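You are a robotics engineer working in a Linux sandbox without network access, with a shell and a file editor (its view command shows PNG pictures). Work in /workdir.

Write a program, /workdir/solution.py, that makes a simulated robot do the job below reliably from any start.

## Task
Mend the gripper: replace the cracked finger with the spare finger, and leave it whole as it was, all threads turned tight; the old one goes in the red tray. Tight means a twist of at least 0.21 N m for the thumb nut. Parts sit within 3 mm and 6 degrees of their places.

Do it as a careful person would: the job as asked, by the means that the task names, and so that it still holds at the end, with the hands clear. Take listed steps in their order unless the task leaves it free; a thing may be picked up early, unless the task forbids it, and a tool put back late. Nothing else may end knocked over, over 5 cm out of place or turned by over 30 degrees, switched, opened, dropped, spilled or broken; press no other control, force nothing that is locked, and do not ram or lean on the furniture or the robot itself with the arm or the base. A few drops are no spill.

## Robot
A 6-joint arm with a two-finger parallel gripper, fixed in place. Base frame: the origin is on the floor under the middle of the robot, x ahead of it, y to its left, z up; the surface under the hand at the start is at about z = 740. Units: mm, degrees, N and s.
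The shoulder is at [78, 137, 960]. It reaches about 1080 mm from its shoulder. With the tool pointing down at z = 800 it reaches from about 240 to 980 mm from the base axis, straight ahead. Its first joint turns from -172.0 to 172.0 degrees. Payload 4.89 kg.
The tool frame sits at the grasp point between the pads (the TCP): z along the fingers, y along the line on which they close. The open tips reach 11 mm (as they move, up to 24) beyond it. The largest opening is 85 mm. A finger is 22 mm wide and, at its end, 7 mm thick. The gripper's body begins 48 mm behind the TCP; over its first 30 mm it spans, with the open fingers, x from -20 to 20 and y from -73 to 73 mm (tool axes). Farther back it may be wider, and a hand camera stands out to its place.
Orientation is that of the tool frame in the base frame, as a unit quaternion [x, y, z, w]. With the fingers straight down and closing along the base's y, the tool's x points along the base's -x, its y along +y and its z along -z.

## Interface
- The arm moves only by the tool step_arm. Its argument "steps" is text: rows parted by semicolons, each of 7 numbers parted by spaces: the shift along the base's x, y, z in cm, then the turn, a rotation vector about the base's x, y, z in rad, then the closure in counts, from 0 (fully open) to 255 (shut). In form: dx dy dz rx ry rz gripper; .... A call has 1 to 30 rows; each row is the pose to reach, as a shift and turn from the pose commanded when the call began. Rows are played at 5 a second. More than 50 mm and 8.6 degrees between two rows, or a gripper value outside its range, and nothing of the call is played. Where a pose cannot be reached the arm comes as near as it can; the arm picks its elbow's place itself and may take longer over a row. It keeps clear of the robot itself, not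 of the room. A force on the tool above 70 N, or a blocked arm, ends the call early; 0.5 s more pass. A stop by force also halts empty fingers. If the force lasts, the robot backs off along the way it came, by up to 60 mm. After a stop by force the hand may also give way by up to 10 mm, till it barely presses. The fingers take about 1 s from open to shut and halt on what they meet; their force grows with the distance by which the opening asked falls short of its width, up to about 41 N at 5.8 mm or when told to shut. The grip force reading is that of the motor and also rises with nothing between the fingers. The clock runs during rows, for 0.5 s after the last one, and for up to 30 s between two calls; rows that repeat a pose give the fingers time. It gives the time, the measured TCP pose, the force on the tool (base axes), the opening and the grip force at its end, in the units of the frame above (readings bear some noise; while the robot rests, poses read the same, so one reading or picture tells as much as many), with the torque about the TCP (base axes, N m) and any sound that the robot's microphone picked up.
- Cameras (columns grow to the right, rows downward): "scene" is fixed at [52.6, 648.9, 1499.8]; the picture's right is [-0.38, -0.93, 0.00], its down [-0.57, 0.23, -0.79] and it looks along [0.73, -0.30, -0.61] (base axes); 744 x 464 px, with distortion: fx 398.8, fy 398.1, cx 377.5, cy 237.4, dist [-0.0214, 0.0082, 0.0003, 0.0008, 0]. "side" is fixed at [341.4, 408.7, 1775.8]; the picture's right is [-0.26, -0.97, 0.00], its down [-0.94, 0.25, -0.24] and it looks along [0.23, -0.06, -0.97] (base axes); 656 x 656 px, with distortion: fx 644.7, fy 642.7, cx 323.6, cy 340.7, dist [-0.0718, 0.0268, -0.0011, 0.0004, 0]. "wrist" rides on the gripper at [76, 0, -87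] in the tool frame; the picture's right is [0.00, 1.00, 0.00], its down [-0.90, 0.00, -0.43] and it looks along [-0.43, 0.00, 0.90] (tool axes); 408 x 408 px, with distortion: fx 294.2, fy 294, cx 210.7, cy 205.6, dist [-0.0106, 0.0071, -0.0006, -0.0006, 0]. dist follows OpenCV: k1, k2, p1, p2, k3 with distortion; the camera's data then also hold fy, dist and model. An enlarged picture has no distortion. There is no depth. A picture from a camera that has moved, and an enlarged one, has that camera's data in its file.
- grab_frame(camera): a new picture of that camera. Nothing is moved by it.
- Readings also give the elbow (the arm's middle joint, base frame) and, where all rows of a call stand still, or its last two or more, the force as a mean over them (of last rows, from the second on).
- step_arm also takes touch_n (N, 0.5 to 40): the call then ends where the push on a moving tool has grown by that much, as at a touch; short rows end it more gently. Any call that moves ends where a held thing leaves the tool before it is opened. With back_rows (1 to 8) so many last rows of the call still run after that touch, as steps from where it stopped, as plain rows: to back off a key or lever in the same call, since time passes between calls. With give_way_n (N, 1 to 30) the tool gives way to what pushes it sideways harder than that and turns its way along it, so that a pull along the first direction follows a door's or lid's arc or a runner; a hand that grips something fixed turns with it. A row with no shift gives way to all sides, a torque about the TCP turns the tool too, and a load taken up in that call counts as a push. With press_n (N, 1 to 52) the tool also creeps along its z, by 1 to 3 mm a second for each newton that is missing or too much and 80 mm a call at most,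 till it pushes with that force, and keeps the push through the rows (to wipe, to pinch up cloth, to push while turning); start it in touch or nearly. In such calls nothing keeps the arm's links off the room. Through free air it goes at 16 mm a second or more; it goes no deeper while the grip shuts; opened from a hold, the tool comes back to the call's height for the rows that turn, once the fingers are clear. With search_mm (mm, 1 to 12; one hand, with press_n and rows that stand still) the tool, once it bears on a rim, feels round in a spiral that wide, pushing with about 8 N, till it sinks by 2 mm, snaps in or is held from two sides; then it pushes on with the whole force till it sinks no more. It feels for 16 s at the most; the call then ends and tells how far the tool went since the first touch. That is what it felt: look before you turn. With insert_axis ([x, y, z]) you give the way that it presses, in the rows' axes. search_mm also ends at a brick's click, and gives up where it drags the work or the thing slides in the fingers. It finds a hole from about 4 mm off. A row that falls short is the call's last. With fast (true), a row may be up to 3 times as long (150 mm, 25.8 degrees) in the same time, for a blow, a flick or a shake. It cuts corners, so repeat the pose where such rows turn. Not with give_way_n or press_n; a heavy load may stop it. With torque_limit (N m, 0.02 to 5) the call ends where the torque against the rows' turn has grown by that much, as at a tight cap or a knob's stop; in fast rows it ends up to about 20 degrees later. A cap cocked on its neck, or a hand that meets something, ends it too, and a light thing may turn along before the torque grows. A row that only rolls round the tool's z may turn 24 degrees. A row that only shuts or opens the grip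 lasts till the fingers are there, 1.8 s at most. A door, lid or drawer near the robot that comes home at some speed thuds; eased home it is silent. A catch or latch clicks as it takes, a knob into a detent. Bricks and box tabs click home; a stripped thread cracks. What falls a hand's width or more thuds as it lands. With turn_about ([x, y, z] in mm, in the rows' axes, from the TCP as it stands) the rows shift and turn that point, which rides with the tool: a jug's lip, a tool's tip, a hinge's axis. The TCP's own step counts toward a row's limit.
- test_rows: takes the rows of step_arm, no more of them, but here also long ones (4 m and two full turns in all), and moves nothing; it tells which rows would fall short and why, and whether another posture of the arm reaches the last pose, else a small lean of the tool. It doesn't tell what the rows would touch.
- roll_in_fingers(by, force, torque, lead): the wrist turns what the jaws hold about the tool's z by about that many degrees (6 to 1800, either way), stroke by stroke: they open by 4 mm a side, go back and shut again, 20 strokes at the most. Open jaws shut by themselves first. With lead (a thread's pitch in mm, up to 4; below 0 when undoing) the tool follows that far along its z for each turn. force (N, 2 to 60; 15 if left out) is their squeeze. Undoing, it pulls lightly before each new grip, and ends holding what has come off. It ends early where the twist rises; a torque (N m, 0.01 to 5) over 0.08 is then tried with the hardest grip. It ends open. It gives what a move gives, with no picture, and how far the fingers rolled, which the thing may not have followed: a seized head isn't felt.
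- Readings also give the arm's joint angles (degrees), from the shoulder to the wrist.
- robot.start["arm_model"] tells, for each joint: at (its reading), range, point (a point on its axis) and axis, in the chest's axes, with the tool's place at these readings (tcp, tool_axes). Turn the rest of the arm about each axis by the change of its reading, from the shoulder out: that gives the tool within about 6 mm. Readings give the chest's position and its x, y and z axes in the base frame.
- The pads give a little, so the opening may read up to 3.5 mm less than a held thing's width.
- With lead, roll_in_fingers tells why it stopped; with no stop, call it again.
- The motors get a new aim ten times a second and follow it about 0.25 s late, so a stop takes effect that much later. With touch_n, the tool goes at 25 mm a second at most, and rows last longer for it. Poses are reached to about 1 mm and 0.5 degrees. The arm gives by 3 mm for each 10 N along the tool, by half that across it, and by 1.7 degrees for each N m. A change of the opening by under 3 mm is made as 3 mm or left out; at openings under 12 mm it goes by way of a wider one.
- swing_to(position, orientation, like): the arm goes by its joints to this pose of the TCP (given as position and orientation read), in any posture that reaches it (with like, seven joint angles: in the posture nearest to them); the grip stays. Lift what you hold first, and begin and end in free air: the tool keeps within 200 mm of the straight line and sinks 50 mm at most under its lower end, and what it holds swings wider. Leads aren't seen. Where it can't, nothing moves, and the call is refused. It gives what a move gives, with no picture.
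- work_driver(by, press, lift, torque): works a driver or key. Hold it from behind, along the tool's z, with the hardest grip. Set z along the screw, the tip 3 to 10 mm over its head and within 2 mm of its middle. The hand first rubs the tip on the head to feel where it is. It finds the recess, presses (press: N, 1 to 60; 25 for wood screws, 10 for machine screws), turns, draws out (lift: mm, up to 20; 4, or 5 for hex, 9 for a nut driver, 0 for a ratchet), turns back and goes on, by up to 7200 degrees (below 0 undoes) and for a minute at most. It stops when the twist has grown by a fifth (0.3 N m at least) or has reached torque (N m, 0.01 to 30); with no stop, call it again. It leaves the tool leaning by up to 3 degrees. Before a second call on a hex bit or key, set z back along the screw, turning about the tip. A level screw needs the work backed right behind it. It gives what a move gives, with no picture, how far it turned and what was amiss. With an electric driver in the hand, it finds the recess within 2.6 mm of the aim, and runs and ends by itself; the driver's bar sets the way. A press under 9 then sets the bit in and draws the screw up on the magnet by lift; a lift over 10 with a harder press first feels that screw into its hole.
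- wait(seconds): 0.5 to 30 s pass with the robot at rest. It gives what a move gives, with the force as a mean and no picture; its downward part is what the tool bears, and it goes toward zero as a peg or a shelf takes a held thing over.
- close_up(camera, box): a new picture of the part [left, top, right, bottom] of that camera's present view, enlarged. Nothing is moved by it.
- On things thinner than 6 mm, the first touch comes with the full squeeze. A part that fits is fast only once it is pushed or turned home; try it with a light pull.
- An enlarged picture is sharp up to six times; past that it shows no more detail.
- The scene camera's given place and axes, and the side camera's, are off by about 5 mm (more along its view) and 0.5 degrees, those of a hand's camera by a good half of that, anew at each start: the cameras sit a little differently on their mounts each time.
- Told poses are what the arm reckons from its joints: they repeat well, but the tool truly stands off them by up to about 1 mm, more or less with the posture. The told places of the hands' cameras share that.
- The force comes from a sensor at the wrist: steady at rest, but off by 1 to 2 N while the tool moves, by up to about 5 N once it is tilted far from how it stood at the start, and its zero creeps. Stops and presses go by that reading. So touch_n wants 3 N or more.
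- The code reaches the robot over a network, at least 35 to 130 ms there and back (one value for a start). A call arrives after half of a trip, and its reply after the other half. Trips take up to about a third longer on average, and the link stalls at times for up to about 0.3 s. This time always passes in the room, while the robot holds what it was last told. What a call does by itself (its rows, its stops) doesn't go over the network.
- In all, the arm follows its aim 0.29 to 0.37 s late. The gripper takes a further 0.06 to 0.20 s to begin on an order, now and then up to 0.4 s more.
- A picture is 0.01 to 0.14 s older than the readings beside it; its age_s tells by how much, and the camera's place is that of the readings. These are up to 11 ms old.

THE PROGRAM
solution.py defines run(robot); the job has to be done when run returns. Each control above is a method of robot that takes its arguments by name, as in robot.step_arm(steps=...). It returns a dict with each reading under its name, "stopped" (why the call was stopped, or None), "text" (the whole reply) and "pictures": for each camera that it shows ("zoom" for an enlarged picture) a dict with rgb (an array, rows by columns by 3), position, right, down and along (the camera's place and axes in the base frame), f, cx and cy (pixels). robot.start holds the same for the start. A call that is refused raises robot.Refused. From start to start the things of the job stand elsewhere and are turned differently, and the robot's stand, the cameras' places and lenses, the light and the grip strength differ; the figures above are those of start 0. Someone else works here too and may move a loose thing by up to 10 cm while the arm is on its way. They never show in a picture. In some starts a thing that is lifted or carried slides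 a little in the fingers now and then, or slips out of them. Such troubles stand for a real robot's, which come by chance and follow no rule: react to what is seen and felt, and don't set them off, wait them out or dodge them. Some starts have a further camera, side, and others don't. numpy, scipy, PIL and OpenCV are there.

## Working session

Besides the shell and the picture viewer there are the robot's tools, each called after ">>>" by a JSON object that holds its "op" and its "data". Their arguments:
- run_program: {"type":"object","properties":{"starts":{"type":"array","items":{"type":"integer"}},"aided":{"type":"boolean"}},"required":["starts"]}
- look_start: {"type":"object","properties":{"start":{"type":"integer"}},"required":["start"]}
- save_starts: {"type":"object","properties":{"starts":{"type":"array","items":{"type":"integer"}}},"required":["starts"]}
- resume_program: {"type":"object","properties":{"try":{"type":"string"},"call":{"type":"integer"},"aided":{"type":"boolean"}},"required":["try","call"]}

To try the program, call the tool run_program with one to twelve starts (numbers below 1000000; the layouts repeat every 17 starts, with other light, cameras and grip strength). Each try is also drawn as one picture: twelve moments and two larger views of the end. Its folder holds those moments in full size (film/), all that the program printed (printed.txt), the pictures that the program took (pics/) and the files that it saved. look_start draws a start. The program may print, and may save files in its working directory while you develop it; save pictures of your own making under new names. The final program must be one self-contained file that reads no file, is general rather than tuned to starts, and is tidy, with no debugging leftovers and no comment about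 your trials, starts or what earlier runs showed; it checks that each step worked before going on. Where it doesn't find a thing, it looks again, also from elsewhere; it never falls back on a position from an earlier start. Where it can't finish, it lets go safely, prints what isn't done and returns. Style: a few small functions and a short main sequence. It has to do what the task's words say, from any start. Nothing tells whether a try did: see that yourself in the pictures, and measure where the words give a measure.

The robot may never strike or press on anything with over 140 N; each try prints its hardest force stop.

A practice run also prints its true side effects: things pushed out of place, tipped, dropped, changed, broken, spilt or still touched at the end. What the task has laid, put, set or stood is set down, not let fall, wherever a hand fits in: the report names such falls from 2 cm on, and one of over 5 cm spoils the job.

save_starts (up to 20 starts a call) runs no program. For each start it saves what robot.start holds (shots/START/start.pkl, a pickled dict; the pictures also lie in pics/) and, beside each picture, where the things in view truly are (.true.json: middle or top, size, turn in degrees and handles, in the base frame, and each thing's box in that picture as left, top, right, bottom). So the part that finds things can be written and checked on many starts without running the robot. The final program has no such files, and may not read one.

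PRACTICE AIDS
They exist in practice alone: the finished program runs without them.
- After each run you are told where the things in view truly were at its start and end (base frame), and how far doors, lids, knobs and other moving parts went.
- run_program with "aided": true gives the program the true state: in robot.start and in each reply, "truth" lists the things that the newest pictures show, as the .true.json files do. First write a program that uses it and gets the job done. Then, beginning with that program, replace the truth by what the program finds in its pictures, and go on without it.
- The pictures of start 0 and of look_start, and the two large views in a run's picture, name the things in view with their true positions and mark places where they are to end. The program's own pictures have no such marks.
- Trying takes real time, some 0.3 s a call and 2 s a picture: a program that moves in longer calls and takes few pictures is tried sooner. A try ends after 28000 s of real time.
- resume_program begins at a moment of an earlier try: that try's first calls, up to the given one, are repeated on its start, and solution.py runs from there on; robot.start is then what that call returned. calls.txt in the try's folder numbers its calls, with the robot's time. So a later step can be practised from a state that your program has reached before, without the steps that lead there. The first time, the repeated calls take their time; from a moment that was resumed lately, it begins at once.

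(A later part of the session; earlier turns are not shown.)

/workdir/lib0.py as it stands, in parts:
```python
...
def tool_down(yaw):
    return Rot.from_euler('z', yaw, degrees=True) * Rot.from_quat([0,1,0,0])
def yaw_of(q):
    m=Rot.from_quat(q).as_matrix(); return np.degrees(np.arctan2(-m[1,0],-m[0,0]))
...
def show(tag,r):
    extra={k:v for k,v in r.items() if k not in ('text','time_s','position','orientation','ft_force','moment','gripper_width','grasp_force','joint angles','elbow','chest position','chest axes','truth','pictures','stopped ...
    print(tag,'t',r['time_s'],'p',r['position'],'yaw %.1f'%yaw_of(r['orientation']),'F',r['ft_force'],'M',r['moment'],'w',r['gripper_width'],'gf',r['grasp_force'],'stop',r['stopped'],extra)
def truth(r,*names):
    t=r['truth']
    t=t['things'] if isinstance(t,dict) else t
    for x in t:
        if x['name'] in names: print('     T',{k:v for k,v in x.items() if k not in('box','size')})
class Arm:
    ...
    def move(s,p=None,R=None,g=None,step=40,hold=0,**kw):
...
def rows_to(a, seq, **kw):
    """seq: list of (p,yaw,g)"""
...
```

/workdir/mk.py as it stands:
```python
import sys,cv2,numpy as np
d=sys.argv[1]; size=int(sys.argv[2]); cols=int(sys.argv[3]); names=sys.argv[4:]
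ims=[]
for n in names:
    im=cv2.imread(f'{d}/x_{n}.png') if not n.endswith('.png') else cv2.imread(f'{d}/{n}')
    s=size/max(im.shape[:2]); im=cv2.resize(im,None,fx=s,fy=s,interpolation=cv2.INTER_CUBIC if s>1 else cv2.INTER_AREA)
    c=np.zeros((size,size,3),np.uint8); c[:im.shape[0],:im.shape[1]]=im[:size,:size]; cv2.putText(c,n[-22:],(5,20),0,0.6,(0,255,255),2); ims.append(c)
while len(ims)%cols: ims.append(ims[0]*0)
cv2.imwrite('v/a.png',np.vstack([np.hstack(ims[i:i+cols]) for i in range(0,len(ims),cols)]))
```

View /workdir/v/a.png

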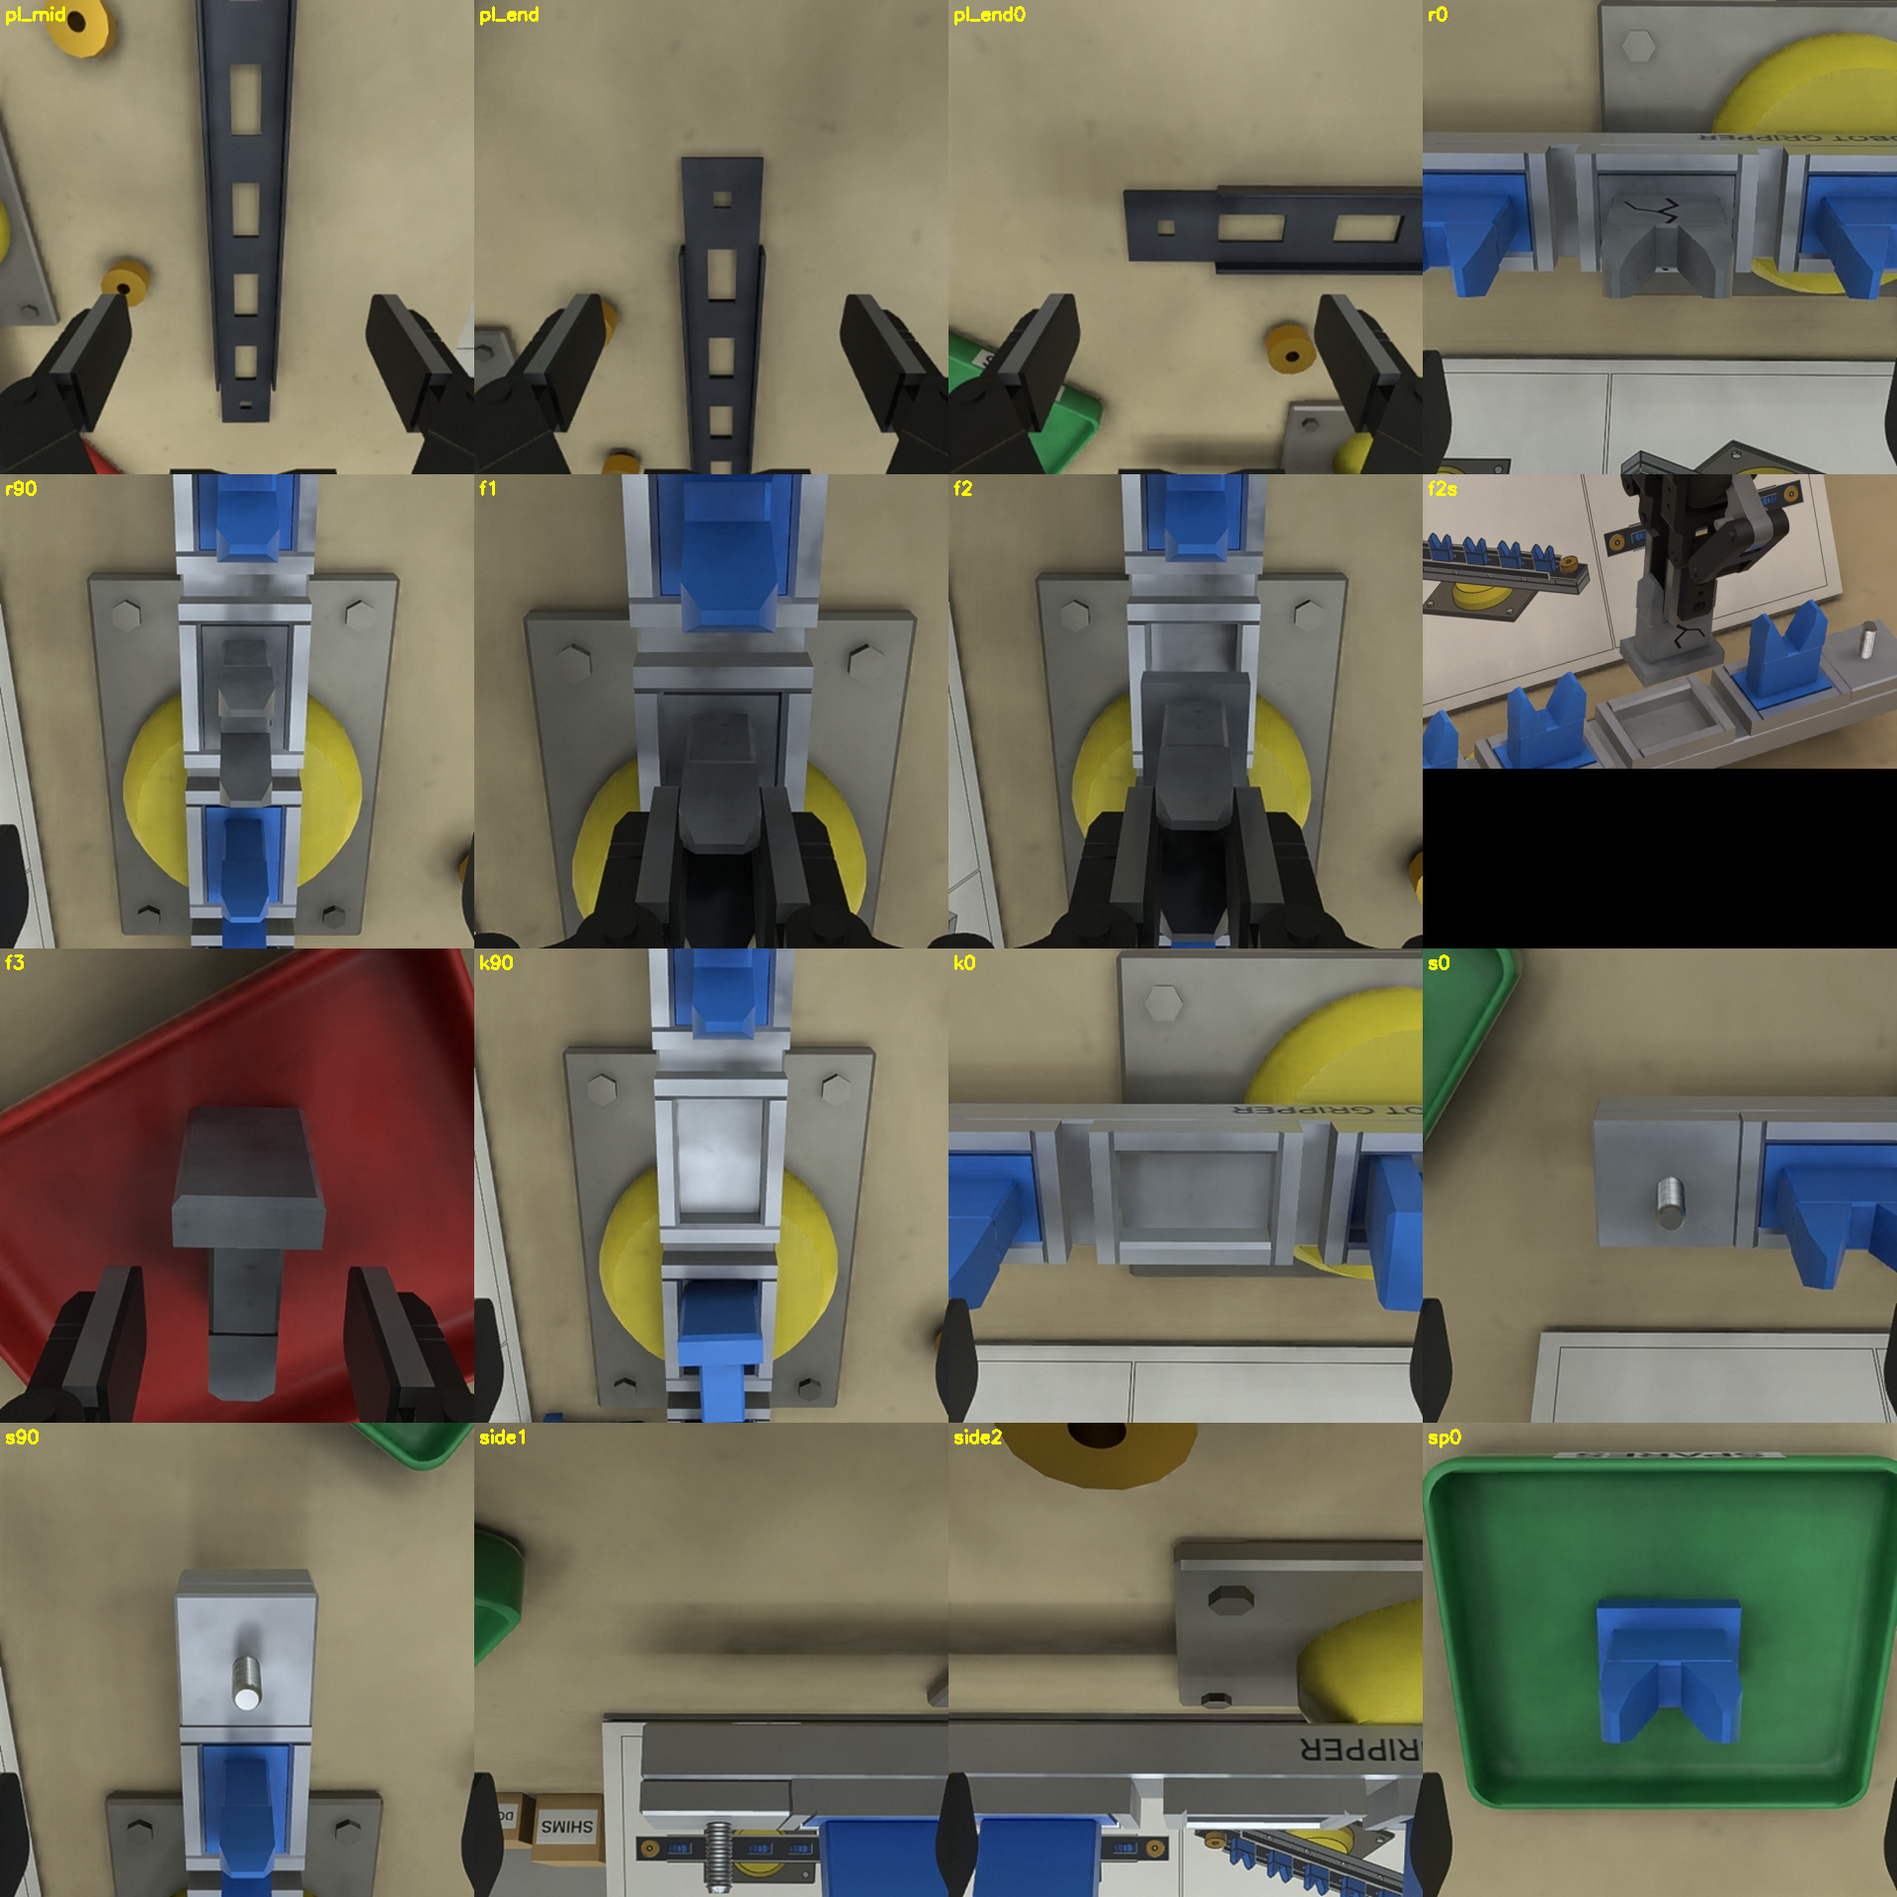

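```bash
cd /workdir; sed -n 40,52p runs/006_start0/calls.txt | tr '\n' ';'; cat > e1.py <<'E'
def run(robot):
    a=Arm(robot,g=200)
    x,y=639.2,172.1
    P=lambda z:[x,y,z]
    lo,hi=34,146
    a.move(P(860),tool_down(hi))
    a.move(P(852),step=5)
    r=a.move(P(832),step=2,touch_n=4); truth(r,'thumb nut')
    z=r['position'][2]
    a.p=np.array(P(z)); a.R=tool_down(hi)
    for i in range(25):
        seq=[(P(z),hi,200)]+[(P(z-1.0-1.25*k*22.4/360),hi-22.4*k,200) for k in range(1,6)]
        z-=1.25*112/360
        if i>=17:
            show('grip',rows_to(a,seq[:1]))
            done=False
            for k in range(1,29):
                r=rows_to(a,[(P(z),hi-4*k,200)]*2); print('  yaw %.1f'%yaw_of(r['orientation']),r['position'][2],r['moment'],r['ft_force'])
                if r['moment'][2]>0.33: done=True; break
            truth(r,'thumb nut')
            if done: break
        else:
            r=rows_to(a,seq,torque_limit=0.15)
            show('stroke %d z %.1f'%(i,z),r); truth(r,'thumb nut')
            if r['stopped']: break
        r=rows_to(a,[(P(z),lo,200),(P(z),lo,135)]+[(P(z),lo+22.4*k,135) for k in range(1,6)])
    y0=yaw_of(r['orientation'])
    for k in range(1,16):
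        r=rows_to(a,[(P(z),y0-2*k,200)]*2); print('  more yaw %.1f'%yaw_of(r['orientation']),r['position'][2],r['moment'],r['ft_force'],r['gripper_width'],r['grasp_force'],[l for l in r['text'].split('\n') if 'sound' in l or 'hear' in l]); truth(r,'thumb nut')
E
cat lib0.py e1.py > solution.py
```

```text
40 102.8 s step_arm;41 105.3 s step_arm;42 108.1 s step_arm;43 109.1 s step_arm;44 110.4 s step_arm;45 112.6 s step_arm;46 112.7 s grab_frame;47 112.9 s close_up;48 113.0 s close_up;49 116.2 s step_arm;50 117.5 s step_arm;51 119.2 s step_arm;52 120.6 s step_arm;
```

>>> {"op": "resume_program", "data": {"try": "006_start0", "call": 45, "aided": true}}

```text
start 0: the program ran to its end; ended at 312 s after 130 calls; force stops 0; side effects: keeper nut is still touched; picture: runs/008_start0/film.png
truly, at the start (base frame, mm): blue finger middle [640.0, 480.0, 820.0], turned -90.0 degrees; blue finger middle [640.0, 415.0, 820.0], turned -90.0 degrees; blue finger middle [640.0, 350.0, 820.0], turned -90.0 degrees; spare finger middle [589.0, 42.0, 772.0], turned -125.0 degrees; blue finger middle [640.0, 220.0, 820.0], turned -90.0 degrees; keeper plate middle [640.0, 350.0, 809.0], turned -90.0 degrees; thumb nut middle [640.0, 528.0, 815.0], turned -90.0 degrees; thumb nut middle [640.0, 172.0, 815.0], turned -90.0 degrees; cracked finger middle [640.0, 285.0, 820.0], turned -90.0 degrees; red tray top [636.0, 627.0, 744.0], turned -152.0 degrees; green tray middle [589.0, 42.0, 750.0], turned -125.0 degrees
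truly, at the end (base frame, mm): blue finger middle [640.0, 480.0, 820.0], turned -90.0 degrees; blue finger middle [640.0, 415.0, 820.0], turned -90.0 degrees; blue finger middle [640.0, 350.0, 820.0], turned -90.0 degrees; spare finger middle [589.0, 42.0, 772.0], turned -125.0 degrees; blue finger middle [640.0, 220.0, 820.0], turned -90.0 degrees; keeper plate middle [640.0, 350.0, 809.0], turned -90.0 degrees; thumb nut middle [640.0, 528.0, 815.0], turned -90.0 degrees; thumb nut middle [640.0, 172.0, 815.0], turned -45.0 degrees; cracked finger middle [640.0, 285.0, 820.0], turned -90.0 degrees; red tray top [636.0, 627.0, 744.0], turned -152.0 degrees; green tray middle [589.0, 42.0, 750.0], turned -125.0 degrees; leaflet middle [831.0, 328.0, 873.0], turned -90.0 degrees; box of shims middle [1029.0, 50.0, 768.0], turned -89.0 degrees; box of dowels middle [1025.0, -18.0, 760.0], turned -91.0 degrees
aw': -43.0, 'tilt': 0, 'foot_top_z': [806.0, 824.0]}
  more yaw 64.1 833.0 [-0.08, -0.01, 0.54] [0.6, 2.8, 0.4] 28.4 39.0 []
     T {'name': 'thumb nut', 'centre': [640.0, 528.0, 815.0], 'yaw': -90.0, 'tilt': 0, 'foot_top_z': [806.0, 824.0]}
     T {'name': 'thumb nut', 'centre': [640.0, 172.0, 815.0], 'yaw': -43.0, 'tilt': 0, 'foot_top_z': [806.0, 824.0]}
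  more yaw 62.0 832.9 [0.05, 0.05, 0.48] [0.4, -0.2, -0.3] 28.7 40.0 []
     T {'name': 'thumb nut', 'centre': [640.0, 528.0, 815.0], 'yaw': -90.0, 'tilt': 0, 'foot_top_z': [806.0, 824.0]}
     T {'name': 'thumb nut', 'centre': [640.0, 172.0, 815.0], 'yaw': -43.0, 'tilt': 0, 'foot_top_z': [806.0, 824.0]}
  more yaw 60.1 832.9 [-0.09, 0.01, 0.56] [-0.4, 0.7, 0.8] 29.0 40.9 []
     T {'name': 'thumb nut', 'centre': [640.0, 528.0, 815.0], 'yaw': -90.0, 'tilt': 0, 'foot_top_z': [806.0, 824.0]}
     T {'name': 'thumb nut', 'centre': [640.0, 172.0, 815.0], 'yaw': -44.0, 'tilt': 0, 'foot_top_z': [806.0, 824.0]}
  more yaw 58.2 832.9 [-0.1, -0.06, 0.54] [-0.9, 0.2, 1.2] 29.0 40.6 []
     T {'name': 'thumb nut', 'centre': [640.0, 528.0, 815.0], 'yaw': -90.0, 'tilt': 0, 'foot_top_z': [806.0, 824.0]}
     T {'name': 'thumb nut', 'centre': [640.0, 172.0, 815.0], 'yaw': -44.0, 'tilt': 0, 'foot_top_z': [806.0, 824.0]}
  more yaw 56.1 832.8 [-0.09, -0.09, 0.51] [-0.7, 0.2, 0.6] 29.7 40.7 []
     T {'name': 'thumb nut', 'centre': [640.0, 528.0, 815.0], 'yaw': -90.0, 'tilt': 0, 'foot_top_z': [806.0, 824.0]}
     T {'name': 'thumb nut', 'centre': [640.0, 172.0, 815.0], 'yaw': -44.0, 'tilt': 0, 'foot_top_z': [806.0, 824.0]}
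  more yaw 53.7 832.8 [-0.01, -0.08, 0.4] [0.4, -0.1, -0.2] 29.7 41.2 []
     T {'name': 'thumb nut', 'centre': [640.0, 528.0, 815.0], 'yaw': -90.0, 'tilt': 0, 'foot_top_z': [806.0, 824.0]}
     T {'name': 'thumb nut', 'centre': [640.0, 172.0, 815.0], 'yaw': -44.0, 'tilt': 0, 'foot_top_z': [806.0, 824.0]}
  more yaw 51.8 832.8 [0.0, 0.05, 0.41] [-0.3, 0.2, 0.7] 29.7 41.0 []
     T {'name': 'thumb nut', 'centre': [640.0, 528.0, 815.0], 'yaw': -90.0, 'tilt': 0, 'foot_top_z': [806.0, 824.0]}
     T {'name': 'thumb nut', 'centre': [640.0, 172.0, 815.0], 'yaw': -45.0, 'tilt': 0, 'foot_top_z': [806.0, 824.0]}
  more yaw 49.8 832.8 [-0.2, -0.2, 0.28] [-0.7, 0.3, 0.2] 30.0 40.8 []
     T {'name': 'thumb nut', 'centre': [640.0, 528.0, 815.0], 'yaw': -90.0, 'tilt': 0, 'foot_top_z': [806.0, 824.0]}
     T {'name': 'thumb nut', 'centre': [640.0, 172.0, 815.0], 'yaw': -45.0, 'tilt': 0, 'foot_top_z': [806.0, 824.0]}
```

```bash
cd /workdir; d=$(ls -d runs/* | tail -1); echo $d; cat $d/printed.txt | grep -v "528.0" | sed -e "s/{'name': 'thumb nut', //; s/, 'foot.*//" | cut -c1-130
```

```text
runs/008_start0
move [639.2 172.1 860. ] g200 t 114.9 p [639.3, 172.3, 860.1] yaw 146.3 F [0.0, 0.1, -0.1] M [-0.05, 0.02, -0.02] w 27.7 gf 37.5 s
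move [639.2 172.1 852. ] g200 t 116.1 p [638.8, 172.3, 852.1] yaw 146.2 F [-0.1, -0.1, -0.3] M [-0.02, -0.02, 0.01] w 27.7 gf 37.1
move [639.2 172.1 832. ] g200 t 118.2 p [639.2, 172.0, 840.9] yaw 146.2 F [-0.2, -0.1, 0.3] M [-0.02, -0.07, -0.02] w 27.7 gf 37.4
     T 'centre': [640.0, 172.0, 822.0], 'yaw': -12.0, 'tilt': 0
stroke 0 z 840.5 t 120.3 p [639.1, 172.0, 840.5] yaw 34.0 F [-0.1, 1.4, 3.2] M [-0.27, 0.01, 0.05] w 27.7 gf 37.3 stop None {}
     T 'centre': [640.0, 172.0, 822.0], 'yaw': -124.0, 'tilt': 0
stroke 1 z 840.1 t 125.4 p [639.4, 172.2, 839.7] yaw 33.9 F [0.1, 0.4, 2.9] M [-0.07, -0.04, 0.04] w 30.0 gf 40.3 stop None {}
     T 'centre': [640.0, 172.0, 822.0], 'yaw': 123.0, 'tilt': 0
stroke 2 z 839.7 t 130.5 p [639.4, 172.2, 839.7] yaw 34.1 F [0.1, -0.2, 3.2] M [-0.02, 0.02, 0.02] w 27.7 gf 37.5 stop None {}
     T 'centre': [640.0, 172.0, 821.0], 'yaw': 12.0, 'tilt': 0
stroke 3 z 839.3 t 135.4 p [639.2, 172.0, 839.2] yaw 33.9 F [0.1, 0.4, 3.0] M [-0.07, -0.01, 0.02] w 30.0 gf 41.1 stop None {}
     T 'centre': [640.0, 172.0, 821.0], 'yaw': -101.0, 'tilt': 0
stroke 4 z 839.0 t 140.4 p [639.4, 172.3, 839.5] yaw 33.9 F [-1.1, 0.7, 5.1] M [-0.09, 0.02, 0.02] w 27.7 gf 37.0 stop None {}
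     T 'centre': [640.0, 172.0, 821.0], 'yaw': 147.0, 'tilt': 0
stroke 5 z 838.6 t 145.3 p [639.0, 172.2, 838.8] yaw 33.8 F [0.2, -0.1, 3.2] M [-0.02, 0.01, 0.03] w 30.0 gf 40.7 stop None {}
     T 'centre': [640.0, 172.0, 820.0], 'yaw': 34.0, 'tilt': 0
stroke 6 z 838.2 t 150.3 p [639.4, 172.6, 837.8] yaw 34.1 F [0.1, 0.3, 2.3] M [-0.02, -0.1, 0.02] w 27.7 gf 37.1 stop None {}
     T 'centre': [640.0, 172.0, 820.0], 'yaw': -78.0, 'tilt': 0
stroke 7 z 837.8 t 155.0 p [639.0, 172.3, 838.0] yaw 34.0 F [0.4, 0.6, 3.0] M [-0.02, 0.03, 0.02] w 30.0 gf 40.7 stop None {}
     T 'centre': [640.0, 172.0, 819.0], 'yaw': 170.0, 'tilt': 0
stroke 8 z 837.4 t 160.1 p [639.3, 172.4, 837.3] yaw 34.0 F [0.3, 0.3, 3.0] M [-0.06, 0.04, -0.01] w 27.7 gf 37.0 stop None {}
     T 'centre': [640.0, 172.0, 819.0], 'yaw': 57.0, 'tilt': 0
stroke 9 z 837.0 t 164.8 p [639.4, 172.3, 837.4] yaw 34.3 F [-0.8, -0.1, 4.4] M [-0.07, 0.02, 0.02] w 30.0 gf 40.4 stop None {}
     T 'centre': [640.0, 172.0, 819.0], 'yaw': -55.0, 'tilt': 0
stroke 10 z 836.6 t 169.4 p [639.4, 172.2, 836.4] yaw 34.1 F [0.3, 0.0, 3.1] M [-0.07, 0.03, 0.02] w 27.7 gf 36.8 stop None {}
     T 'centre': [640.0, 172.0, 818.0], 'yaw': -168.0, 'tilt': 0
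stroke 11 z 836.2 t 174.2 p [639.4, 172.3, 835.9] yaw 33.9 F [0.0, 0.5, 2.6] M [-0.1, 0.0, 0.02] w 30.0 gf 40.7 stop None {}
     T 'centre': [640.0, 172.0, 818.0], 'yaw': 80.0, 'tilt': 0
stroke 12 z 835.8 t 179.2 p [639.5, 172.3, 835.8] yaw 33.9 F [0.3, 0.0, 2.8] M [-0.04, 0.0, 0.05] w 27.7 gf 37.0 stop None {}
     T 'centre': [640.0, 172.0, 817.0], 'yaw': -33.0, 'tilt': 0
stroke 13 z 835.5 t 184.2 p [639.2, 172.1, 834.9] yaw 34.0 F [-0.3, 0.5, 2.3] M [-0.11, -0.04, 0.03] w 30.0 gf 40.5 stop None {}
     T 'centre': [640.0, 172.0, 817.0], 'yaw': -145.0, 'tilt': 0
stroke 14 z 835.1 t 189.0 p [639.2, 172.2, 835.1] yaw 33.9 F [0.1, 0.6, 2.8] M [-0.09, 0.04, 0.02] w 27.7 gf 36.7 stop None {}
     T 'centre': [640.0, 172.0, 817.0], 'yaw': 102.0, 'tilt': 0
stroke 15 z 834.7 t 194.1 p [639.2, 172.3, 834.4] yaw 34.0 F [0.0, 0.4, 2.7] M [-0.08, -0.03, 0.0] w 30.0 gf 41.0 stop None {}
     T 'centre': [640.0, 172.0, 816.0], 'yaw': -10.0, 'tilt': 0
stroke 16 z 834.3 t 199.1 p [639.2, 172.1, 833.9] yaw 34.2 F [-0.2, 0.2, 3.2] M [-0.19, 0.05, 0.03] w 27.7 gf 36.4 stop None {}
     T 'centre': [640.0, 172.0, 816.0], 'yaw': -123.0, 'tilt': 0
grip t 203.0 p [638.9, 172.2, 833.7] yaw 146.3 F [-0.5, 0.0, 0.6] M [-0.05, -0.06, -0.01] w 30.0 gf 40.9 stop None {'mean force': 
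  yaw 142.3 833.7 [-0.1, 0.0, 0.03] [0.1, 0.6, 0.2]
  yaw 138.4 833.7 [-0.08, -0.02, 0.02] [0.0, 0.5, -0.1]
  yaw 134.4 833.7 [-0.05, 0.03, 0.03] [0.3, 0.2, 0.3]
  yaw 130.5 833.7 [-0.09, 0.02, 0.05] [0.3, 0.5, 0.0]
  yaw 126.4 833.7 [-0.06, -0.04, 0.02] [-0.3, 0.3, 0.4]
  yaw 122.0 833.7 [-0.09, -0.07, 0.02] [-0.2, 0.5, 0.3]
  yaw 118.2 833.8 [-0.04, 0.0, 0.03] [0.2, 0.3, -0.1]
  yaw 114.2 833.8 [0.05, 0.07, 0.01] [0.6, -0.3, 0.2]
  yaw 110.1 833.8 [-0.04, -0.02, 0.03] [-0.1, 0.1, -0.3]
  yaw 106.3 833.8 [-0.04, -0.03, 0.03] [-0.1, 0.2, 0.2]
  yaw 102.2 833.8 [-0.06, -0.09, 0.02] [-0.4, 0.4, 0.2]
  yaw 98.1 833.8 [-0.07, -0.07, 0.01] [-0.2, 0.2, 0.4]
  yaw 94.1 833.8 [-0.13, 0.02, 0.03] [0.3, 0.7, 0.3]
  yaw 90.2 833.7 [-0.08, -0.05, 0.0] [-0.2, 0.4, 0.3]
  yaw 86.4 833.7 [-0.12, -0.03, 0.01] [0.1, 0.6, 0.0]
  yaw 82.1 833.7 [-0.04, 0.03, 0.03] [0.3, 0.1, -0.2]
  yaw 78.4 833.7 [-0.12, -0.05, 0.02] [-0.1, 0.5, -0.3]
  yaw 74.0 833.7 [-0.07, -0.05, 0.03] [-0.1, 0.3, 0.0]
  yaw 70.3 833.7 [-0.06, -0.05, 0.01] [-0.1, 0.1, 0.1]
  yaw 66.2 833.7 [-0.04, -0.04, 0.02] [-0.1, 0.1, 0.1]
  yaw 62.3 833.6 [-0.11, -0.07, 0.04] [-0.4, 0.6, -0.1]
  yaw 58.4 833.6 [-0.11, -0.07, 0.04] [-0.3, 0.4, 0.1]
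  yaw 54.2 833.6 [-0.08, -0.04, 0.03] [-0.3, 0.2, 0.0]
  yaw 50.1 833.6 [-0.07, 0.04, 0.02] [0.4, 0.3, 0.1]
  yaw 46.3 833.6 [-0.05, -0.01, 0.03] [0.2, 0.1, 0.1]
  yaw 42.1 833.6 [-0.02, -0.01, 0.04] [0.0, -0.1, 0.1]
  yaw 38.3 833.6 [0.0, -0.01, 0.04] [0.0, -0.3, -0.1]
  yaw 34.3 833.5 [-0.06, 0.0, 0.01] [0.2, 0.1, -0.1]
     T 'centre': [640.0, 172.0, 815.0], 'yaw': 125.0, 'tilt': 0
grip t 239.2 p [639.1, 172.2, 833.6] yaw 146.2 F [0.1, 0.2, 0.2] M [-0.11, 0.03, -0.01] w 27.7 gf 37.4 stop None {'mean force': [-
  yaw 142.3 833.6 [-0.07, 0.04, 0.02] [0.2, 0.3, 0.5]
  yaw 138.1 833.6 [-0.06, -0.03, 0.03] [-0.3, 0.3, 0.1]
  yaw 134.1 833.5 [-0.09, -0.01, 0.01] [0.1, 0.5, 0.2]
  yaw 130.2 833.5 [-0.04, -0.08, 0.04] [-0.4, 0.1, 0.1]
  yaw 126.1 833.5 [-0.05, -0.02, 0.03] [-0.1, 0.1, -0.1]
  yaw 122.2 833.5 [-0.04, -0.02, 0.01] [-0.1, 0.3, 0.3]
  yaw 118.4 833.5 [-0.04, 0.05, 0.02] [0.3, 0.2, 0.5]
  yaw 114.4 833.5 [0.0, 0.0, 0.0] [-0.1, -0.1, 0.1]
  yaw 110.1 833.5 [-0.03, -0.02, 0.02] [0.0, 0.1, 0.4]
  yaw 106.3 833.4 [-0.05, 0.03, 0.02] [0.3, 0.2, 0.4]
  yaw 102.2 833.4 [-0.04, -0.06, 0.03] [-0.2, 0.1, -0.3]
  yaw 98.4 833.4 [-0.05, -0.04, 0.02] [0.0, 0.3, 0.0]
  yaw 94.5 833.4 [-0.02, -0.03, 0.03] [-0.1, -0.1, 0.5]
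  yaw 90.1 833.4 [-0.09, -0.02, 0.02] [0.0, 0.5, 0.2]
  yaw 86.3 833.4 [-0.01, 0.05, 0.02] [0.3, -0.1, -0.1]
  yaw 82.5 833.4 [-0.05, -0.05, 0.02] [-0.3, 0.2, 0.0]
  yaw 78.2 833.3 [-0.03, 0.0, 0.03] [0.3, -0.1, 0.2]
  yaw 74.2 833.3 [-0.05, 0.01, 0.01] [0.2, 0.1, 0.5]
  yaw 70.2 833.3 [-0.04, -0.01, 0.02] [0.0, 0.2, 0.2]
  yaw 66.2 833.3 [-0.03, -0.01, 0.03] [0.0, 0.1, 0.2]
  yaw 62.1 833.3 [0.02, -0.01, 0.03] [0.0, -0.3, 0.0]
  yaw 58.4 833.3 [-0.08, 0.01, 0.03] [0.1, 0.4, -0.1]
  yaw 54.0 833.3 [-0.06, 0.0, 0.03] [0.2, 0.2, 0.1]
  yaw 50.2 833.1 [-0.09, 0.05, 0.01] [0.4, 0.5, 0.0]
  yaw 46.5 833.1 [0.0, 0.03, 0.01] [0.0, -0.1, 0.3]
  yaw 42.1 833.1 [-0.11, -0.01, 0.04] [0.1, 0.6, 0.4]
  yaw 38.1 833.1 [-0.27, 0.03, 0.03] [-0.1, 0.7, 0.2]
  yaw 34.2 833.1 [-0.09, -0.03, 0.02] [-0.2, 0.5, 0.3]
     T 'centre': [640.0, 172.0, 815.0], 'yaw': 12.0, 'tilt': 0
grip t 275.3 p [639.1, 172.3, 833.1] yaw 146.2 F [-0.1, 0.5, -0.2] M [-0.04, 0.09, 0.01] w 30.0 gf 41.2 stop None {'mean force': [
  yaw 142.4 833.1 [0.06, -0.07, 0.01] [-0.8, 0.2, -0.2]
  yaw 138.1 833.1 [-0.13, 0.03, 0.04] [0.3, 0.1, 0.0]
  yaw 134.4 833.1 [-0.05, -0.06, 0.02] [-0.2, 0.5, 0.1]
  yaw 130.1 833.1 [-0.13, 0.01, 0.02] [0.1, 1.0, 0.1]
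  yaw 126.1 833.1 [-0.01, -0.03, 0.01] [-0.2, 0.1, 0.0]
  yaw 122.4 833.0 [-0.04, -0.02, 0.05] [-0.2, 0.0, 0.2]
  yaw 118.4 833.0 [-0.02, -0.08, 0.06] [-0.3, 0.2, 0.5]
  yaw 114.4 833.0 [-0.02, 0.05, 0.12] [0.0, 0.0, 0.3]
  yaw 110.4 833.0 [-0.08, -0.05, 0.19] [-1.7, 0.0, 1.9]
  yaw 106.7 833.0 [-0.08, -0.07, 0.23] [-0.2, 0.5, 0.0]
  yaw 102.6 833.0 [-0.14, -0.01, 0.16] [1.1, 0.9, 0.1]
  yaw 98.5 833.0 [-0.08, 0.06, 0.11] [0.8, 0.3, -0.4]
  yaw 94.0 833.0 [0.0, -0.06, -0.02] [1.1, -1.5, 0.0]
  yaw 90.1 833.1 [-0.06, -0.12, -0.13] [-0.9, 0.8, 0.6]
  yaw 86.5 833.1 [-0.08, 0.06, 0.22] [0.5, 0.6, -0.5]
  yaw 82.8 833.1 [0.02, -0.17, 0.28] [-0.2, -0.1, 0.0]
  yaw 78.9 833.1 [0.06, 0.15, 0.35] [1.2, 0.0, -0.4]
     T 'centre': [640.0, 172.0, 815.0], 'yaw': -33.0, 'tilt': 0
  more yaw 78.0 833.1 [-0.1, 0.15, 0.39] [-0.5, 0.0, 0.8] 27.7 36.2 []
     T 'centre': [640.0, 172.0, 815.0], 'yaw': -34.0, 'tilt': 0
  more yaw 75.9 833.0 [-0.11, 0.09, 0.52] [-0.6, 0.1, 1.2] 28.1 36.9 []
     T 'centre': [640.0, 172.0, 815.0], 'yaw': -36.0, 'tilt': 0
  more yaw 74.2 833.0 [-0.04, 0.1, 0.54] [0.3, 0.1, 0.4] 28.1 36.8 []
     T 'centre': [640.0, 172.0, 815.0], 'yaw': -37.0, 'tilt': 0
  more yaw 71.9 833.0 [0.0, -0.25, 0.54] [0.6, 2.3, 0.2] 28.1 36.6 []
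     T 'centre': [640.0, 172.0, 815.0], 'yaw': -39.0, 'tilt': 0
  more yaw 70.2 833.0 [0.02, 0.01, 0.56] [1.1, 0.2, 0.1] 28.1 36.7 []
     T 'centre': [640.0, 172.0, 815.0], 'yaw': -41.0, 'tilt': 0
  more yaw 68.1 833.0 [0.07, 0.13, 0.62] [0.6, 0.1, -0.1] 28.1 37.0 []
     T 'centre': [640.0, 172.0, 815.0], 'yaw': -42.0, 'tilt': 0
  more yaw 66.0 833.0 [0.01, 0.05, 0.64] [0.4, 0.4, -0.1] 28.4 39.0 []
     T 'centre': [640.0, 172.0, 815.0], 'yaw': -43.0, 'tilt': 0
  more yaw 64.1 833.0 [-0.08, -0.01, 0.54] [0.6, 2.8, 0.4] 28.4 39.0 []
     T 'centre': [640.0, 172.0, 815.0], 'yaw': -43.0, 'tilt': 0
  more yaw 62.0 832.9 [0.05, 0.05, 0.48] [0.4, -0.2, -0.3] 28.7 40.0 []
     T 'centre': [640.0, 172.0, 815.0], 'yaw': -43.0, 'tilt': 0
  more yaw 60.1 832.9 [-0.09, 0.01, 0.56] [-0.4, 0.7, 0.8] 29.0 40.9 []
     T 'centre': [640.0, 172.0, 815.0], 'yaw': -44.0, 'tilt': 0
  more yaw 58.2 832.9 [-0.1, -0.06, 0.54] [-0.9, 0.2, 1.2] 29.0 40.6 []
     T 'centre': [640.0, 172.0, 815.0], 'yaw': -44.0, 'tilt': 0
  more yaw 56.1 832.8 [-0.09, -0.09, 0.51] [-0.7, 0.2, 0.6] 29.7 40.7 []
     T 'centre': [640.0, 172.0, 815.0], 'yaw': -44.0, 'tilt': 0
  more yaw 53.7 832.8 [-0.01, -0.08, 0.4] [0.4, -0.1, -0.2] 29.7 41.2 []
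     T 'centre': [640.0, 172.0, 815.0], 'yaw': -44.0, 'tilt': 0
  more yaw 51.8 832.8 [0.0, 0.05, 0.41] [-0.3, 0.2, 0.7] 29.7 41.0 []
     T 'centre': [640.0, 172.0, 815.0], 'yaw': -45.0, 'tilt': 0
  more yaw 49.8 832.8 [-0.2, -0.2, 0.28] [-0.7, 0.3, 0.2] 30.0 40.8 []
     T 'centre': [640.0, 172.0, 815.0], 'yaw': -45.0, 'tilt': 0
```

```bash
cd /workdir; cat > geo0.py <<'E'
import numpy as np, cv2, pickle
from scipy.spatial.transform import Rotation as Rot
from scipy.optimize import least_squares
def load(*runs):
    P={}
    for r in runs: P.update(pickle.load(open(f'runs/{r}/x.pkl','rb')))
    return P
def cam(p,c=np.zeros(6)):
    R=np.array([p['right'],p['down'],p['along']]).T; t=np.array(p['position'])
    return R@Rot.from_rotvec(c[3:]).as_matrix(), t+R@c[:3]
def proj(p,X,c=np.zeros(6)):
    R,t=cam(p,c); q=(np.atleast_2d(X)-t)@R; x=q[:,:2]/q[:,2:]
    if 'dist' in p:
        k1,k2,p1,p2,k3=p['dist']; r=(x**2).sum(1,keepdims=True); x=x*(1+k1*r+k2*r*r)
    return x*[p['f'],p.get('fy',p['f'])]+[p['cx'],p['cy']]
def back(p,uv,z,c=np.zeros(6),axis=2):
    R,t=cam(p,c); d=R@[(uv[0]-p['cx'])/p['f'],(uv[1]-p['cy'])/p['f'],1]
    return t+d*(z-t[axis])/d[axis]
E
cat > g1.py <<'E'
from geo0 import *
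P=load('002_start0','006_start0','007_start0')
for k,v in P.items(): print(k,v['rgb'].shape,round(v['f']),v['cx'],v['cy'])
import glob
for s in (0,5,13):
    m=pickle.load(open(f'shots/{s}/start.pkl','rb'))['arm_model']; print(m['point'],m['tcp'],m['range'])
E
python g1.py | cut -c1-400 | tail -40 | tr '\n' ';'; python mk.py runs/007_start0 900 2 sp0 sp1 side1 k0
```

```text
leaf_zoom (656, 656, 3) 1298 418.1 678.3;sc_zoom (462, 744, 3) 3056 -184.3 -135.3;az_zoom (408, 408, 3) 544 205.0 232.7;bz_zoom (408, 408, 3) 748 205.6 192.6;cz_zoom (408, 408, 3) 478 213.0 171.9;dz_zoom (408, 408, 3) 748 205.6 192.6;n4 (408, 408, 3) 294 210.7 205.6;n4s (462, 744, 3) 3673 -462.3 -24.2;n4z (408, 408, 3) 798 192.1 96.5;n5 (408, 408, 3) 798 192.1 96.5;p0 (408, 408, 3) 665 205.4 193.8;p1 (408, 408, 3) 294 210.7 205.6;p2 (408, 408, 3) 294 210.7 205.6;p2s (462, 744, 3) 1837 263.7 -16.8;p3 (408, 408, 3) 294 210.7 205.6;p3s (462, 744, 3) 916 317.8 123.0;p4 (408, 408, 3) 294 210.7 205.6;pl_mid (408, 408, 3) 294 210.7 205.6;pl_end (408, 408, 3) 294 210.7 205.6;pl_end0 (408, 408, 3) 294 210.7 205.6;r0 (408, 408, 3) 544 204.9 214.2;r90 (408, 408, 3) 544 204.9 214.2;f0 (408, 408, 3) 544 204.9 214.2;f1 (408, 408, 3) 544 204.9 214.2;f2 (408, 408, 3) 544 204.9 214.2;f2s (462, 744, 3) 3060 -8.3 -50.6;f3 (408, 408, 3) 544 204.9 214.2;k90 (408, 408, 3) 544 204.9 214.2;k0 (408, 408, 3) 544 204.9 214.2;s0 (408, 408, 3) 544 204.9 214.2;s90 (408, 408, 3) 544 204.9 214.2;side1 (408, 408, 3) 544 204.9 214.2;side2 (408, 408, 3) 544 204.9 214.2;sp0 (408, 408, 3) 544 204.9 214.2;sp1 (408, 408, 3) 544 204.9 214.2;[[60.0, 0.0, 0.0], [77.5, 136.9, 0.0], [77.5, 136.9, 0.0], [68.8, 5.9, 424.9], [456.8, -43.6, 399.0], [472.9, 82.4, 399.0], [571.9, 69.7, 298.8]] [571.7, 69.6, 156.8] [[-170.0, 170.0], [-95.0, 112.0],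 [0.0, 0.0], [2.0, 164.0], [-66.0, 273.0], [-170.0, 170.0], [-175.0, 175.0]];[[60.0, 0.0, 0.0], [112.8, 127.5, 0.0], [112.8, 127.5, 0.0], [54.7, 9.8, 424.9], [416.1, -139.7, 399.2], [464.7, -22.4, 399.2], [557.1, -60.6, 299.2]] [557.2, -60.6, 157.2] [[-170.0, 170.0], [-95.0, 112.0], [0.0, 0.0], [2.0, 164.0], [-66.0, 273.0], [-170.0, 170.0], [-175.0, 175.0]];[[60.0, 0.0, 0.0], [175.7, -75.2, 0.0], [175.7, -75.2, 0.0], [-107.2, -269.9, 282.7], [-308.3, -579.1, 415.1], [-201.9, -648.4, 415.1], [-256.4, -732.2, 315.1]] [-256.4, -732.2, 173.1] [[-170.0, 170.0], [-95.0, 112.0], [0.0, 0.0], [2.0, 164.0], [-66.0, 273.0], [-170.0, 170.0], [-175.0, 175.0]];
```

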